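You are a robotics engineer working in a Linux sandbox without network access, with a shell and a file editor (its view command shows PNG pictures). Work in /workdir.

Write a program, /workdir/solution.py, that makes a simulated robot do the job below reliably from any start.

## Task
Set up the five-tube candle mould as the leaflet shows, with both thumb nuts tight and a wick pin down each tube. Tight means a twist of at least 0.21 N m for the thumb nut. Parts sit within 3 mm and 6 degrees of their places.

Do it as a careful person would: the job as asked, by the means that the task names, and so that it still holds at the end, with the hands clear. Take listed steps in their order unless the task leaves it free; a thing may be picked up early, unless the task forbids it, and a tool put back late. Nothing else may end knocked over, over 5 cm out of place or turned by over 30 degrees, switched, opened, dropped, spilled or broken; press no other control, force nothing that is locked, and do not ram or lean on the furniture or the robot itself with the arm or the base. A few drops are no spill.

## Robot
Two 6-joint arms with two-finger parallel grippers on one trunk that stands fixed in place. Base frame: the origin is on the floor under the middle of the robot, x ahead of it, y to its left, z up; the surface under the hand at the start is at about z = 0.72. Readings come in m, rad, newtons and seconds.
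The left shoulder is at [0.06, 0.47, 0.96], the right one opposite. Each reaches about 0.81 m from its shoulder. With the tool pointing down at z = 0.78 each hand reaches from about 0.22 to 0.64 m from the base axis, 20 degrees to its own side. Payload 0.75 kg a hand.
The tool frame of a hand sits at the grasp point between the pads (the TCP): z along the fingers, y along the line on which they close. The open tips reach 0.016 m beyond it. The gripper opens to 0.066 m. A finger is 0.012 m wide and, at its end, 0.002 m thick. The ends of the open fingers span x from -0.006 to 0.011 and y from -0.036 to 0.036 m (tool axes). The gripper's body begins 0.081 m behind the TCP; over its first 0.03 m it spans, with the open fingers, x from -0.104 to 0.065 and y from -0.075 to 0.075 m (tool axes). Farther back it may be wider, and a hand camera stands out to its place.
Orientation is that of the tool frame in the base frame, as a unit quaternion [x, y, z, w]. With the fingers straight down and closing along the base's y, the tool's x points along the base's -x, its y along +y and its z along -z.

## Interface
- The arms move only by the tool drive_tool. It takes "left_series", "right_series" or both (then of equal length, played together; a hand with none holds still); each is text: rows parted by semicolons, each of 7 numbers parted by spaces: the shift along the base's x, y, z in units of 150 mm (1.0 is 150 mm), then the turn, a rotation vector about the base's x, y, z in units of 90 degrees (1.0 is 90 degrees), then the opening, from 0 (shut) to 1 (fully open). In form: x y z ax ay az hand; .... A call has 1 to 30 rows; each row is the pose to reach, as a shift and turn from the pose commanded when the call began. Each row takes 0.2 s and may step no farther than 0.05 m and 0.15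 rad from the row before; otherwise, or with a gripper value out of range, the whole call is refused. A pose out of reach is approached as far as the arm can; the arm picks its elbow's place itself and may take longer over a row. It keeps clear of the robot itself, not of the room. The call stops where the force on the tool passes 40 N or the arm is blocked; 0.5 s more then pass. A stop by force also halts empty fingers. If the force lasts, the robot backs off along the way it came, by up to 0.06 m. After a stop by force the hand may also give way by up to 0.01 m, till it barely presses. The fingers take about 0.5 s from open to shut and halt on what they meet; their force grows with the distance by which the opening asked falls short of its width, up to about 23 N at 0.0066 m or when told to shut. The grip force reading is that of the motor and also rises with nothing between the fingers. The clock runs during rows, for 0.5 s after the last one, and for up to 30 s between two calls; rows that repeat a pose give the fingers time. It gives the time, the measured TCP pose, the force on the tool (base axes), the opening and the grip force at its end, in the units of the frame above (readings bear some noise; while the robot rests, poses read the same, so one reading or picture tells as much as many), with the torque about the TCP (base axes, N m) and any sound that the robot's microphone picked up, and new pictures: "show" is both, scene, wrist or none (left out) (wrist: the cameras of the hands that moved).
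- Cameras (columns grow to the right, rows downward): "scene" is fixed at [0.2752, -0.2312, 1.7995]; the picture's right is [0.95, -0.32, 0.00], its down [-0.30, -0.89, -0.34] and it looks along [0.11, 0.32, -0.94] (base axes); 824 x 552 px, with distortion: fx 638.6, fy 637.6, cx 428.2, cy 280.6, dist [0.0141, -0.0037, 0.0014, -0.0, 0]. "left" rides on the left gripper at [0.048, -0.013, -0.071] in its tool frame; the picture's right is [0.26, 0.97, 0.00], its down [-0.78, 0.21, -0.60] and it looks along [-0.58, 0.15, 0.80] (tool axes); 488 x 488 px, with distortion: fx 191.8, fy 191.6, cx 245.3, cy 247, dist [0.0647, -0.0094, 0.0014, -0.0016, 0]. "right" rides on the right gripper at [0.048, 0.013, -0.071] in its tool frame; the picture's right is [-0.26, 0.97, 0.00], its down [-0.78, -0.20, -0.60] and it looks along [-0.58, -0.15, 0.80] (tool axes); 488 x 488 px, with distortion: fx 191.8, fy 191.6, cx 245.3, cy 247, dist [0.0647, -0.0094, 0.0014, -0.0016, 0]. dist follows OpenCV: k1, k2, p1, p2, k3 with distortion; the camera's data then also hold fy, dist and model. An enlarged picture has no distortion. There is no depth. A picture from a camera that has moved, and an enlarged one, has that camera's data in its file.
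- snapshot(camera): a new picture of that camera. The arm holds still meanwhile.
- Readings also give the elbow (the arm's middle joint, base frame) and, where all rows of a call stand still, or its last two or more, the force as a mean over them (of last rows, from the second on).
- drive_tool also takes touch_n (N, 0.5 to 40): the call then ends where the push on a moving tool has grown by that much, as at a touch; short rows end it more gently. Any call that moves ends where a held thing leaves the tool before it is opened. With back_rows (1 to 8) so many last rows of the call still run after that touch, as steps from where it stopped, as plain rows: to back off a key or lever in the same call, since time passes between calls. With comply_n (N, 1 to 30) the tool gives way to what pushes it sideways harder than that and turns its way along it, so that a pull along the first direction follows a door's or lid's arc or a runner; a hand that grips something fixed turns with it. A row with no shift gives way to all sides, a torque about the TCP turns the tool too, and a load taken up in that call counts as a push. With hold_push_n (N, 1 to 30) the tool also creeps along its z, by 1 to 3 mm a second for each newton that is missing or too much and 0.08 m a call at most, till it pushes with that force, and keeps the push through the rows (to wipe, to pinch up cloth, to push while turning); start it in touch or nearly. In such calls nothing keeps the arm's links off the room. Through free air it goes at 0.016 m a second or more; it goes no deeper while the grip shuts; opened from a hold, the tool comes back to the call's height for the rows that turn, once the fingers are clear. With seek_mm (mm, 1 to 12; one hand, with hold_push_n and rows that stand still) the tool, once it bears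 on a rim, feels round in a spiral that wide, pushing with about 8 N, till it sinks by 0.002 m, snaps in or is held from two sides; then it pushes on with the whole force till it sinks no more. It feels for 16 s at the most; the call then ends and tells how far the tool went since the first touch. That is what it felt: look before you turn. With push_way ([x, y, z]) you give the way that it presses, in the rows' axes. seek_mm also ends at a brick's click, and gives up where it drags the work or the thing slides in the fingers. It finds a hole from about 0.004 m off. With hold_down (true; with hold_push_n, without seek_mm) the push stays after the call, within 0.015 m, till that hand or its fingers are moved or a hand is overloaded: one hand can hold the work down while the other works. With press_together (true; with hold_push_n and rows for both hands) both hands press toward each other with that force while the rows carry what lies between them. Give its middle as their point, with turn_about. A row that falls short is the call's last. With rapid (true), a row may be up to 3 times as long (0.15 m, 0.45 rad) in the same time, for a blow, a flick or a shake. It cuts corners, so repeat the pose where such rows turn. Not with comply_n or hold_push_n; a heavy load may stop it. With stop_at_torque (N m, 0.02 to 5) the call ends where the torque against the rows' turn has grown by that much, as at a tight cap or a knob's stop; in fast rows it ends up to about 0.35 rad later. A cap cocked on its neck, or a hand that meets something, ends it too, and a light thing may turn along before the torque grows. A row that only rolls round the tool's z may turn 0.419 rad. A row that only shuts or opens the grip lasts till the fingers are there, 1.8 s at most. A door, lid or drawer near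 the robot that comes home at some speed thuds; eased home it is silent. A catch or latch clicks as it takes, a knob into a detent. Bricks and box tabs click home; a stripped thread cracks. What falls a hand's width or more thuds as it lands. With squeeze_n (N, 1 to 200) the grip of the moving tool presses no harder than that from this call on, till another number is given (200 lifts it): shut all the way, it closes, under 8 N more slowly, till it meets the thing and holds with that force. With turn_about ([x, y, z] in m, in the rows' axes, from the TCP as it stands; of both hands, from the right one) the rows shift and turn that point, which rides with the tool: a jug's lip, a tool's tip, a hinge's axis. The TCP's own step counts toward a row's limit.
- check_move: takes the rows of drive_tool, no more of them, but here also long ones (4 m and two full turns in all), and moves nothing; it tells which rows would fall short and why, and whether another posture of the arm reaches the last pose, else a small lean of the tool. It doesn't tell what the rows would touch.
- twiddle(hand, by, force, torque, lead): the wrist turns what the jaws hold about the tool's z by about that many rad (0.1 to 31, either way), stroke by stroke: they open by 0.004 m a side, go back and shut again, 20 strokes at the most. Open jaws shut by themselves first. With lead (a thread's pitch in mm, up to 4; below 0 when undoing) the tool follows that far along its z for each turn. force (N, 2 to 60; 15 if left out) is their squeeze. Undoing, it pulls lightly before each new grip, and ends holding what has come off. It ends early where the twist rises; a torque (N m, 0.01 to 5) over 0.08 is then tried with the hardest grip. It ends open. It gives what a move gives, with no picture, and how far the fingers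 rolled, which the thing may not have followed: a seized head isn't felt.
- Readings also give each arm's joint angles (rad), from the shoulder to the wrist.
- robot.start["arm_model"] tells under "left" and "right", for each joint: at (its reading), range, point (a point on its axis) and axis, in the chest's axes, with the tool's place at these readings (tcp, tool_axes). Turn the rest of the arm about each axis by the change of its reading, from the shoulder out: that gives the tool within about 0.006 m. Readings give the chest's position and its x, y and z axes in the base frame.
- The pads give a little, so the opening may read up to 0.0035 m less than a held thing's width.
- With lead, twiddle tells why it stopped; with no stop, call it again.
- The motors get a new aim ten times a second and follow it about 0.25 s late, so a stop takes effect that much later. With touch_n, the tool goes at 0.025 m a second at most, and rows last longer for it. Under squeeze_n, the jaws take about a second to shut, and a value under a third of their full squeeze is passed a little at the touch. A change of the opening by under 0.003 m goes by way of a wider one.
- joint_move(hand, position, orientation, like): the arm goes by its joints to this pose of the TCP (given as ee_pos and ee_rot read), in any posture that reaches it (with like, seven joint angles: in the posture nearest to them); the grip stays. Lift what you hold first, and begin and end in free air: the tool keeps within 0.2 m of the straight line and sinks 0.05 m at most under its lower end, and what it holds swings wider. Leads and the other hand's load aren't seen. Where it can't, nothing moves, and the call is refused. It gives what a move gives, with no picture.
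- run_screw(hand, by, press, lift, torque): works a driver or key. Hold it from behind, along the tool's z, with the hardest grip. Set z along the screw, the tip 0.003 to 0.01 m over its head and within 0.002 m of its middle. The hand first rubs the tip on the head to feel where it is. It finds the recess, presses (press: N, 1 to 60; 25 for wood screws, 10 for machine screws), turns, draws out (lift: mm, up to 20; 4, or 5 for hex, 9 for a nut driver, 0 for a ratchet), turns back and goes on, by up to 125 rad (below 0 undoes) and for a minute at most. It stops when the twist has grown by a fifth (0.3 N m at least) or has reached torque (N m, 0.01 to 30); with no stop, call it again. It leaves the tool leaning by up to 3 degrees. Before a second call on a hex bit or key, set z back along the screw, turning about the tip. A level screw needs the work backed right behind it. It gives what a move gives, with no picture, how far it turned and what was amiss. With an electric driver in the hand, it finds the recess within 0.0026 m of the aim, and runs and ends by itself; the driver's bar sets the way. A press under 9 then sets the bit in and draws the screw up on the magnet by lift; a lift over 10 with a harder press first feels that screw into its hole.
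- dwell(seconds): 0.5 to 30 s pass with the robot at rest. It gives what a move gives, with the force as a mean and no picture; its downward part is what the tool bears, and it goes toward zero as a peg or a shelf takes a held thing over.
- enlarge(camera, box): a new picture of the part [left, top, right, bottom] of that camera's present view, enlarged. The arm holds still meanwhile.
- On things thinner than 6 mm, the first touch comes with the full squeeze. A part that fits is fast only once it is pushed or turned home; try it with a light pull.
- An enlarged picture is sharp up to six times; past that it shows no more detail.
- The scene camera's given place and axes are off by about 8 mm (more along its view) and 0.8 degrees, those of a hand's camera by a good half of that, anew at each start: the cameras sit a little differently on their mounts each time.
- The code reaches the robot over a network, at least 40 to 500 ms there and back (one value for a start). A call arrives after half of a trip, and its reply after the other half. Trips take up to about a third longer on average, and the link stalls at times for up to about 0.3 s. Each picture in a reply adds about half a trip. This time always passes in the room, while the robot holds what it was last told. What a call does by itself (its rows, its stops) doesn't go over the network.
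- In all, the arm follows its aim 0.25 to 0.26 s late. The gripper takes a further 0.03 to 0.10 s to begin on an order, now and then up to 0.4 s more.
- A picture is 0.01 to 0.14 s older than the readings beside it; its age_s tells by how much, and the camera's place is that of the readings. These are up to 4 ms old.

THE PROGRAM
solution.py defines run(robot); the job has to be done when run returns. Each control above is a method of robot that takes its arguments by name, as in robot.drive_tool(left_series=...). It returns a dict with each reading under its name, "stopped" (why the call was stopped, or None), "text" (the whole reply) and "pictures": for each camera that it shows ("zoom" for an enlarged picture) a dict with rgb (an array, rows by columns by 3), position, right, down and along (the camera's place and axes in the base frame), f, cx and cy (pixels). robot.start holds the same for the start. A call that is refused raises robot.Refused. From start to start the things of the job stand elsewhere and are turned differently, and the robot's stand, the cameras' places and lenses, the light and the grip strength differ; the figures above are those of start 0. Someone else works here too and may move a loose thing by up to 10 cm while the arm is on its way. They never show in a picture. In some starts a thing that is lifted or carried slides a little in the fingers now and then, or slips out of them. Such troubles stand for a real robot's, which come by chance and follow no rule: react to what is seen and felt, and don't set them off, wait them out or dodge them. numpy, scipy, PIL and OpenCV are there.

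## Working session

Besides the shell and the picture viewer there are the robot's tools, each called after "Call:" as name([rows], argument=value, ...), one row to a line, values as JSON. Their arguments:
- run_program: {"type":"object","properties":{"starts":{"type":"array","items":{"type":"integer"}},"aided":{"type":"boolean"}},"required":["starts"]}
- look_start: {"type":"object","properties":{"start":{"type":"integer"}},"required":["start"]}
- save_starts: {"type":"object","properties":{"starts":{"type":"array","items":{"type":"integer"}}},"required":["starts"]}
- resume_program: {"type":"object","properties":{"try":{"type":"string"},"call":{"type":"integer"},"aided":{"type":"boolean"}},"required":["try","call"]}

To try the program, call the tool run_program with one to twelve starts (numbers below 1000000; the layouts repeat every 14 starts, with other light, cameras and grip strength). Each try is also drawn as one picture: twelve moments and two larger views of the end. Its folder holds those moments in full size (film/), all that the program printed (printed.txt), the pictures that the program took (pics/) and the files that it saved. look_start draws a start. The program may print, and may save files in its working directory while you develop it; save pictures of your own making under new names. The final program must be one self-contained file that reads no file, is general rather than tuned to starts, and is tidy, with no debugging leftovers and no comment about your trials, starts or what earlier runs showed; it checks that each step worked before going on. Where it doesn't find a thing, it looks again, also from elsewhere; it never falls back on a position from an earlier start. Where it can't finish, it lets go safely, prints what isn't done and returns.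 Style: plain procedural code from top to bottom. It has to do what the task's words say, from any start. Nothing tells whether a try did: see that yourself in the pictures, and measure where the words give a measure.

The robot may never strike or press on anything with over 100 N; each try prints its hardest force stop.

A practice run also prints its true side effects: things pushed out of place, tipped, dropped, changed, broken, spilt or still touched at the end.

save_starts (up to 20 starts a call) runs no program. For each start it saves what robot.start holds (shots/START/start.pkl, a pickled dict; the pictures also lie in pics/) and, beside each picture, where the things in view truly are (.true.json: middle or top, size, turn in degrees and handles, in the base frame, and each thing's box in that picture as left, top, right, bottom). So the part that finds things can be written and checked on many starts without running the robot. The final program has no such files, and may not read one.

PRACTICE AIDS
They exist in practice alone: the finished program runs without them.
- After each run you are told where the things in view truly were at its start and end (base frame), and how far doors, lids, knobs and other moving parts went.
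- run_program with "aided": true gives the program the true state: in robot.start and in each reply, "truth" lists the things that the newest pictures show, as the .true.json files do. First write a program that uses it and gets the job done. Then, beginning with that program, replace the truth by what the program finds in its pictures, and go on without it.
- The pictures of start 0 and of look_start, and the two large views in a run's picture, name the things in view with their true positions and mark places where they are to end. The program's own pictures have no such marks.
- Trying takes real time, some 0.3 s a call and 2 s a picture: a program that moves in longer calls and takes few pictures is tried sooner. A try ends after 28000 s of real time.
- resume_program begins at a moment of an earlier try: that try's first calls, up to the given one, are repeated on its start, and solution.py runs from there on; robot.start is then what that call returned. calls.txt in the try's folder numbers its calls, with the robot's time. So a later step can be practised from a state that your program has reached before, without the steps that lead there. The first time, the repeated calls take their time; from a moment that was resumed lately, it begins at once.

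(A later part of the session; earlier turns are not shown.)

Call:
resume_program(try="036_start126", call=1597, aided=true)

```text
start 126: the program ran to its end; ended at 2747 s after 59 calls; force stops 0; side effects: none; picture: runs/041_start126/film.png
truly, at the start (base frame, m): mould base middle [0.51, 0.097, 0.794], turned -89.0 degrees; tip seal middle [0.51, 0.387, 0.735], turned 94.0 degrees; mould tube middle [0.714, 0.343, 0.76], turned -38.0 degrees; wick pin middle [0.524, -0.13, 0.785], turned -73.0 degrees; tip seal middle [0.25, 0.338, 0.735], turned 48.0 degrees; mould tube middle [0.699, 0.148, 0.76], turned 11.0 degrees; wick pin middle [0.539, -0.178, 0.785], turned -73.0 degrees; tip seal middle [0.521, 0.505, 0.735], turned -43.0 degrees; mould tube middle [0.383, 0.104, 0.76], turned 86.0 degrees; wick pin middle [0.554, -0.226, 0.785], turned -73.0 degrees; tip seal middle [0.696, 0.512, 0.735], turned 121.0 degrees; mould tube middle [0.421, 0.162, 0.76], turned -114.0 degrees; wick pin middle [0.579, -0.139, 0.785], turned -73.0 degrees; tip seal middle [0.315, 0.288, 0.735], turned -57.0 degrees; mould tube middle [0.392, 0.255, 0.76], turned 150.0 degrees; wick pin middle [0.594, -0.187, 0.785], turned -73.0 degrees
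truly, at the end (base frame, m): mould base middle [0.508, 0.096, 0.794], turned -88.0 degrees; tip seal middle [0.508, 0.095, 0.745], turned 60.0 degrees; mould tube middle [0.506, 0.176, 0.788], turned -115.0 degrees; wick pin middle [0.506, 0.175, 0.81], turned 2.0 degrees; tip seal middle [0.509, 0.056, 0.745], turned -177.0 degrees; mould tube middle [0.509, 0.056, 0.788], turned 41.0 degrees; wick pin middle [0.508, 0.095, 0.81], turned -35.0 degrees; tip seal middle [0.507, 0.135, 0.745], turned -92.0 degrees; mould tube middle [0.51, 0.016, 0.788], turned 76.0 degrees; wick pin middle [0.51, 0.016, 0.81], turned -52.0 degrees; tip seal middle [0.506, 0.175, 0.745], turned -167.0 degrees; mould tube middle [0.507, 0.095, 0.788], turned -144.0 degrees; wick pin middle [0.506, 0.135, 0.81], turned -18.0 degrees; tip seal middle [0.51, 0.016, 0.745], turned 154.0 degrees; mould tube middle [0.507, 0.135, 0.788], turned 140.0 degrees; wick pin middle [0.508, 0.056, 0.81], turned -63.0 degrees
120 right seen [ 0.   0.5  1.6 -0.3 -0.  -6.7] base yaw -89.3
   hand turned -17 deg, gap 26.1, force 33, Mz 0.00, no stop
120 right seen [ 0.   0.4  1.7 -0.   0.6 -9.6] base yaw -89.4
   hand turned -17 deg, gap 26.4, force 33, Mz 0.32, no stop
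120 right seen [-0.   0.3  1.8 -0.  -0.1 -7.2] base yaw -89.4
   hand turned -2 deg, gap 26.6, force 33, Mz -0.24, stopped in row 4 (right hand): the torque grew by the amount asked; th
120 right seen [ 0.   0.4  1.7 -0.2 -0.  -6.6] base yaw -89.3
   hand turned -5 deg, gap 25.5, force 32, Mz -0.09, stopped in row 7 (right hand): the torque grew by the amount asked; th
120 right seen [ 0.   0.4  1.9 -0.1  0.1 -8.4] base yaw -89.3
real 126 cpu 7 sim 2745
```

```bash
cd /workdir && cp v/solution_036.py solution.py && ls runs/041_start126 runs/041_start126/pics && grep -vE "THING|TRUE (tip|wick pin|mould tube)" runs/041_start126/log.txt | cut -c1-200
```

```text
runs/041_start126:
calls.txt
f001.jpg
f002.jpg
f003.jpg
f004.jpg
f005.jpg
f006.jpg
f007.jpg
f008.jpg
f009.jpg
f010.jpg
f011.jpg
film
film.png
fits.pkl
log.txt
pics
printed.txt
solution.py

runs/041_start126/pics:
1666_scene.json
1666_scene.png
1667_left.json
1667_left.png
1668_right.json
1668_right.png
1669_zoom.json
1669_zoom.png
1673_zoom.json
1673_zoom.png
1674_zoom.json
1674_zoom.png
1687_zoom.json
1687_zoom.png
1688_zoom.json
1688_zoom.png
1699_zoom.json
1699_zoom.png
1700_zoom.json
1700_zoom.png
1711_zoom.json
1711_zoom.png
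1712_zoom.json
1712_zoom.png
1722_zoom.json
1722_zoom.png
1723_zoom.json
1723_zoom.png
1724_scene.json
1724_scene.png
   1 2646.2   fit f001 score 0.58 n 1285 d [14.8  5.8  5.7  0.8 -0.8  1.2]
   1 2646.2 >plan_strokes 120
   1 2646.2 <plan_strokes (right [-4.7  0.  19.8]/28 2.97 1.40)
   1 2646.2 >park left
   2 2651.9     . dr l [ 59.6 199.1 999.6] e [-0.4 -0.9 -0.4] [ 0.1 -0.2 -0.2] F [0. 0. 4.] Mz 0.02 g 65.5 f 0 
   3 2657.1   . dr r [513.6 -36.7 912.8] e [-0.5 -3.8 -2. ] [-0.4  0.   0. ] F [-12. -10.  -1.] Mz -0.07 g 41.6 f 0 
   4 2658.8   . dr r [514.5 -32.  891. ] e [0.4 0.9 1.2] [ 0.   0.  -0.4] F [-1.  0.  2.] Mz -0.02 g 41.6 f 0 
   4 2658.8 >sight_mould right [514.9 -28.3 856. ]/0
   5 2658.8     fit f002 score 0.48 n 591 d [ 0.4  0.5 -0.6  0.1 -0.2 -0. ]
   6 2658.8   fit f003 score 0.57 n 105 d [ 0.   0.5  1.6 -0.3 -0.  -6.7]
   6 2658.8 >line_up right [512.3 -32.  875.6]/28 ([ 3.  0. 10.]) 0 0.70
   7 2662.5     . dr r [512.8 -31.7 885.2] e [ 0.5  0.3 -0.4] [-0.  -0.1  0.4] F [ 9.  8. -2.] Mz 0.06 g 41.6 f 0 
   8 2664.4     . dr r [511.1 -31.7 875.9] e [-1.3  0.2 -0.3] [ 0.2 -0.4 -0.2] F [-2. -2.  2.] Mz 0.06 g 41.6 f 0 
   9 2665.4     . dr r [511.1 -32.  874.7] e [-0.9 -0.1 -1.4] [-0.1  0.3  0.1] F [-4. -4.  2.] Mz -0.12 g 41.6 f 0 
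  10 2666.4     . dr r [510.  -32.7 871.9] e [-2.  -0.8 -3.1] [-0.3  0.7  0. ] F [-9. -9.  0.] Mz -0.07 g 41.6 f 0 
  11 2668.0     . dr r [514.5 -30.1 880.1] e [2.7 2.  4.5] [ 0.2 -0.6  0. ] F [ 0.  0. -5.] Mz 0.03 g 41.6 f 0 
  12 2669.6     . dr r [512.1 -32.8 873.5] e [-0.5 -1.2 -2.2] [-0.2 -0.  -0. ] F [-4. -3.  1.] Mz -0.06 g 41.6 f 0 
  13 2670.9   . dr r [512.4 -33.  873.4] e [-0.2 -1.4 -2.3] [-0.1 -0.1 -0. ] F [ 0. -2.  4.] Mz 0.14 g 26.8 f 33 
  14 2671.8   . dr r [512.4 -33.  873.4] e [0.  0.  1.5] [ 0.  0. -0.] F [-1. -2.  4.] Mz 0.16 g 26.8 f 33 
  15 2677.4   . dr r [510.8 -31.7 873.5] e [-0.6  0.3  0.1] [-0.   0.1  0.3] F [-11. -12.   1.] Mz 0.0 g 26.1 f 33 
  16 2678.8   . dr r [512.  -31.3 873.6] e [0.6 0.7 0.2] [ 0.3 -0.1 -0.2] F [-4. -7.  2.] Mz 0.08 g 41.0 f 0 
  17 2680.6   . dr r [512.4 -32.2 888. ] e [-0.4  0.   0.4] [ 0.   0.1 -0.2] F [-4. -3. -2.] Mz -0.07 g 41.0 f 0 
  18 2683.0   . dr r [514.3 -33.  889.7] e [ 0.  -0.2  0.1] [-0.2 -0.1  0.3] F [-12.  -9.  -1.] Mz -0.14 g 41.0 f 0 
  18 2683.0 >sight_mould right [515.1 -28.2 855.9]/0
  19 2683.0     fit f004 score 0.49 n 585 d [ 0.4  0.5 -0.4  0.1 -0.2 -0. ]
  20 2683.0   fit f005 score 0.58 n 106 d [ 0.   0.4  1.7 -0.   0.6 -9.6]
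  20 2683.0 >line_up right [510.8 -29.7 875.7]/28 ([ 3.  0. 10.]) 0 0.70
  21 2688.4     . dr r [510.8 -30.7 885.8] e [-0. -1.  0.] [ 0.1 -0.   0.4] F [ -8. -11.   0.] Mz 0.1 g 41.0 f 0 
  22 2690.2     . dr r [512.2 -29.5 877.7] e [1.4 0.4 1. ] [ 0.1 -0.2 -0.2] F [1. 0. 3.] Mz 0.02 g 41.0 f 0 
  23 2691.2     . dr r [509.8 -30.7 872.8] e [-1.2 -0.9 -4.3] [-0.2  0.1  0.1] F [1. 1. 1.] Mz 0.09 g 41.0 f 0 
  24 2692.2     . dr r [510.1 -29.8 877.6] e [-0.6  0.2  1.9] [-0.1  0.3 -0.2] F [ 0.  0. -5.] Mz -0.04 g 41.0 f 0 
  25 2693.6   . dr r [510.1 -29.8 878.2] e [-0.5  0.1  2.5] [-0.1  0.3 -0.2] F [ 6.  5. -0.] Mz -0.01 g 25.6 f 33 
  26 2694.5   . dr r [510.5 -30.  878.2] e [ 0.3 -0.2  1.5] [-0.  -0.1  0. ] F [-7. -8.  4.] Mz 0.16 g 25.5 f 33 
  27 2702.1   . dr r [509.  -28.2 878.3] e [-1.1  0.5  0.2] [-0.5 -0.1  0.4] F [-11. -14.   4.] Mz 0.32 g 26.4 f 33 
  28 2703.5   . dr r [510.1 -27.2 877.9] e [-0.   1.5 -0.3] [-0.1 -0.3 -0.2] F [ -8. -11.   1.] Mz 0.1 g 41.3 f 0 
  29 2705.2   . dr r [511.2 -28.1 891.7] e [ 0.8  0.5 -0.2] [ 0.4 -0.1  0.2] F [10. 13. -2.] Mz -0.1 g 41.3 f 0 
  30 2709.2   . dr r [513.  -33.4 888.9] e [-1.4 -0.7 -0.8] [-0.4 -0.3 -0.4] F [-12.  -9.   0.] Mz -0.09 g 41.3 f 0 
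  30 2709.2 >sight_mould right [515.2 -28.  856. ]/0
  31 2709.2     fit f006 score 0.49 n 619 d [ 0.4  0.4 -0.6  0.1 -0.2 -0. ]
  32 2709.2   fit f007 score 0.57 n 106 d [-0.   0.3  1.8 -0.  -0.1 -7.2]
  32 2709.2 >line_up right [512.6 -31.7 875.6]/28 ([ 3.  0. 10.]) 0 0.70
  33 2713.0     . dr r [515.  -32.4 886.4] e [ 2.3 -0.7  0.8] [0.2 0.  0.4] F [12.  9. -2.] Mz 0.07 g 41.3 f 0 
  34 2714.1     . dr r [511.9 -32.  879. ] e [-0.7 -0.4 -1.6] [ 0.  -0.1 -0.3] F [ 0. -1.  2.] Mz 0.08 g 41.3 f 0 
  35 2715.1     . dr r [512.2 -31.7 878.2] e [-0.3  0.   1.9] [-0.1  0.   0.1] F [-1. -2.  2.] Mz -0.02 g 41.3 f 0 
  36 2716.1     . dr r [512.1 -31.8 873.9] e [-0.1 -0.1 -2.1] [-0.2  0.2 -0. ] F [-5. -4.  3.] Mz -0.01 g 41.3 f 0 
  37 2717.4   . dr r [512.6 -32.3 873.7] e [ 0.4 -0.6 -2.2] [-0.3  0.1  0. ] F [-6. -6.  3.] Mz -0.03 g 26.6 f 33 
  38 2718.4   . dr r [512.7 -32.3 873.6] e [ 0.1 -0.   1.4] [ 0.1  0.  -0. ] F [-6. -5.  4.] Mz -0.1 g 26.6 f 33 
  39 2720.0   . dr r [512.8 -31.8 873.7] e [ 1.1 -0.5  0.1] [-0.   0.  15.6] F [5. 4. 3.] Mz -0.24 g 26.6 f 33 stopped in row 4 (right hand): the torque grew by the amount asked; the commanded pose is
  40 2721.8   . dr r [513.3 -32.5 873.6] e [ 0.5 -0.7 -0.1] [-0.2 -0.2  0.1] F [ 1. -0. -0.] Mz 0.06 g 41.8 f 0 
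  41 2722.7   . dr r [513.4 -34.2 889.3] e [ 0.1 -1.8  1.7] [0.2 0.1 0. ] F [-0.  0. -5.] Mz -0.12 g 41.8 f 0 
  42 2725.1   . dr r [514.1 -32.2 891.6] e [-0.6  0.3  2.1] [ 0.2 -0.  -0.2] F [-10.  -8.   0.] Mz -0.09 g 41.8 f 0 
  42 2725.1 >sight_mould right [515.4 -27.9 855.8]/0
  43 2725.1     fit f008 score 0.50 n 602 d [ 0.6 -0.1 -0.3  0.1 -0.2  0. ]
  44 2725.1   fit f009 score 0.55 n 106 d [ 0.   0.4  1.7 -0.2 -0.  -6.6]
  44 2725.1 >line_up right [511.  -30.  875.7]/28 ([ 3.  0. 10.]) 0 0.70
  45 2730.3     . dr r [512.1 -30.6 886.1] e [ 1.2 -0.5  0.5] [0.1 0.1 0.2] F [-8. -9.  1.] Mz 0.09 g 41.8 f 0 
  46 2732.1     . dr r [511.6 -29.5 877.8] e [0.3 0.6 0.8] [-0.1 -0.1  0.1] F [2. 1. 3.] Mz 0.04 g 41.8 f 0 
  47 2733.0     . dr r [510.6 -30.6 874.8] e [-0.5 -0.7 -1.7] [-0.   0.1 -0.1] F [-1. -3.  3.] Mz 0.09 g 41.8 f 0 
  48 2734.3   . dr r [510.5 -30.4 874.5] e [-0.6 -0.5 -1.9] [ 0.   0.1 -0.1] F [-0. -0.  4.] Mz 0.03 g 25.0 f 32 
  49 2735.3   . dr r [510.6 -30.4 874.5] e [0.  0.1 1.5] [ 0.  0. -0.] F [-5. -6.  4.] Mz 0.02 g 25.0 f 33 
  50 2738.6   . dr r [509.8 -29.8 874.4] e [-0.4 -0.8 -0.2] [-0.6 -0.2 11.9] F [4. 6. 0.] Mz -0.09 g 25.5 f 32 stopped in row 7 (right hand): the torque grew by the amount asked; the commanded pose is
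  51 2740.0   . dr r [508.5 -28.6 874. ] e [-1.3  1.2 -0.4] [0.2 0.3 0.5] F [0. 2. 0.] Mz -0.13 g 41.1 f 0 
  52 2741.0   . dr r [512.1 -32.2 891.9] e [ 3.3 -3.3  3.9] [ 0.1 -0.4 -0.4] F [ 9. 11. -1.] Mz -0.09 g 41.1 f 0 
  53 2744.8   . dr r [513.1 -31.9 889.8] e [-1.4  0.9  0.1] [-0.1 -0.2  0.1] F [-12.  -8.   1.] Mz -0.11 g 41.1 f 0 
  53 2744.8 >sight_mould right [515.3 -28.1 855.9]/0
  54 2744.8     fit f010 score 0.48 n 636 d [ 0.4  0.1 -0.6  0.1 -0.2 -0. ]
  55 2744.8   fit f011 score 0.54 n 106 d [ 0.   0.4  1.9 -0.1  0.1 -8.4]
  55 2744.8 CAL left [ 2.49  0.46 -0.58 -5.21 -2.71  2.32] [ 3.15  0.27  5.98 -0.04 -0.35  0.06]
  55 2744.8 CAL right [-0.66 -0.3  -0.04  0.77 -0.27 -2.62] [5.92 5.76 5.8  0.19 0.17 0.3 ]
  56 2744.8 TRUE mould base [0.508, 0.096, 0.794] -88.0 0
```

```bash
cd /workdir && python3 - <<'E'
import cv2, numpy as np
d='runs/041_start126/'
ims=[cv2.resize(cv2.imread(d+'pics/%d_zoom.png'%n),(480,480)) for n in (1674,1688,1700,1712,1723)]
ims.append(cv2.resize(cv2.imread(d+'f010.jpg'),(480,480)))
cv2.imwrite('/tmp/m.png',np.vstack([np.hstack(ims[:3]),np.hstack(ims[3:])]))
E
```

```text
(no output)
```

View /tmp/m.png

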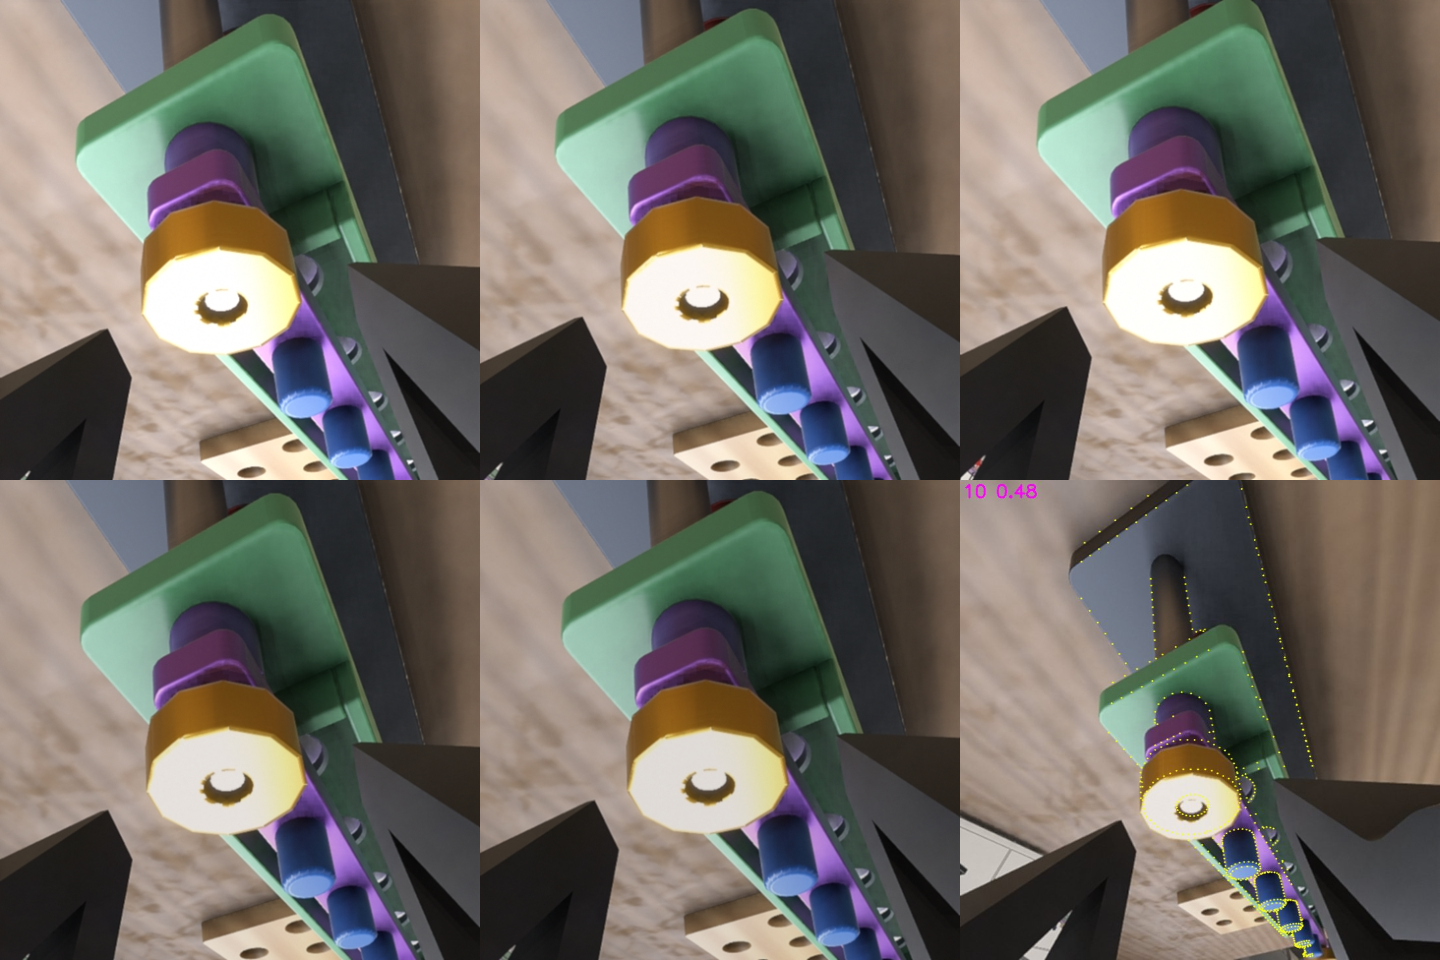

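```bash
cd /workdir && cmp solution.py runs/036_start133/solution.py && echo restored && ls -ld --time-style=+%d_%H:%M runs/03[0-9]* runs/04* | awk '{print $6,$7}' | tr '\n' ';'; echo; for d in runs/036_*; do echo $d $(stat -c %y $d/solution.py | cut -c12-16) $(ls -tr --time-style=+%H:%M -l $d/pics | sed -n 2p | awk '{print $6}') $(stat -c %y $d/film.png | cut -c12-16) $(tail -1 $d/calls.txt | cut -c1-40); done; stat -c %y v/solution_036.py; df -h /workdir | tail -1
```

```text
restored
23_08:42 runs/030_start104;23_08:43 runs/031_start104;23_08:43 runs/032_start104;23_08:43 runs/033_start104;23_08:43 runs/033_start109;23_08:43 runs/033_start29;23_08:43 runs/033_start33;23_08:43 runs/033_start34;23_08:43 runs/033_start35;23_08:43 runs/033_start37;23_08:43 runs/033_start39;23_08:43 runs/033_start57;23_08:43 runs/033_start61;23_08:43 runs/033_start71;23_08:43 runs/033_start99;23_09:27 runs/034_start106;23_09:31 runs/034_start110;23_09:36 runs/034_start111;23_09:42 runs/034_start112;23_09:26 runs/034_start113;23_09:32 runs/034_start114;23_09:25 runs/034_start115;23_09:49 runs/034_start116;23_09:35 runs/034_start117;23_09:30 runs/034_start118;23_09:29 runs/034_start119;23_09:26 runs/034_start123;23_10:10 runs/035_start110;23_10:12 runs/035_start111;23_10:12 runs/035_start116;23_10:07 runs/035_start60;23_10:08 runs/035_start69;23_10:12 runs/035_start70;23_10:10 runs/035_start98;23_11:16 runs/036_start124;23_11:08 runs/036_start125;23_11:19 runs/036_start126;23_11:03 runs/036_start127;23_11:13 runs/036_start128;23_11:08 runs/036_start129;23_11:13 runs/036_start130;23_11:09 runs/036_start131;23_11:09 runs/036_start132;23_11:09 runs/036_start133;23_11:07 runs/036_start134;23_11:00 runs/036_start135;23_12:02 runs/038_start130;23_12:43 runs/039_start126;23_12:47 runs/040_start126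;23_12:52 runs/041_start126;
runs/036_start124 10:17 00:00 00:00 1274 2574.5 s drive_tool
runs/036_start125 10:17 00:00 00:00 1271 1930.9 s drive_tool
runs/036_start126 10:18 00:00 00:00 1597 2646.2 s drive_tool
runs/036_start127 10:17 00:00 00:00 1176 1746.9 s drive_tool
runs/036_start128 10:17 00:00 00:00 1261 2189.3 s drive_tool
runs/036_start129 10:17 00:00 00:00 1126 2194.0 s drive_tool
runs/036_start130 10:18 00:00 00:00 1226 2201.0 s drive_tool
runs/036_start131 10:17 00:00 00:00 1235 2128.8 s drive_tool
runs/036_start132 10:18 00:00 00:00 1285 2050.4 s drive_tool
runs/036_start133 10:17 00:00 00:00 1188 2104.7 s drive_tool
runs/036_start134 10:18 00:00 00:00 1189 2057.6 s drive_tool
runs/036_start135 10:17 00:00 00:00 1107 1670.6 s drive_tool
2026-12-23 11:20:02.255011811 +0000
/dev/vda        252G   35G   47G  43% /
```

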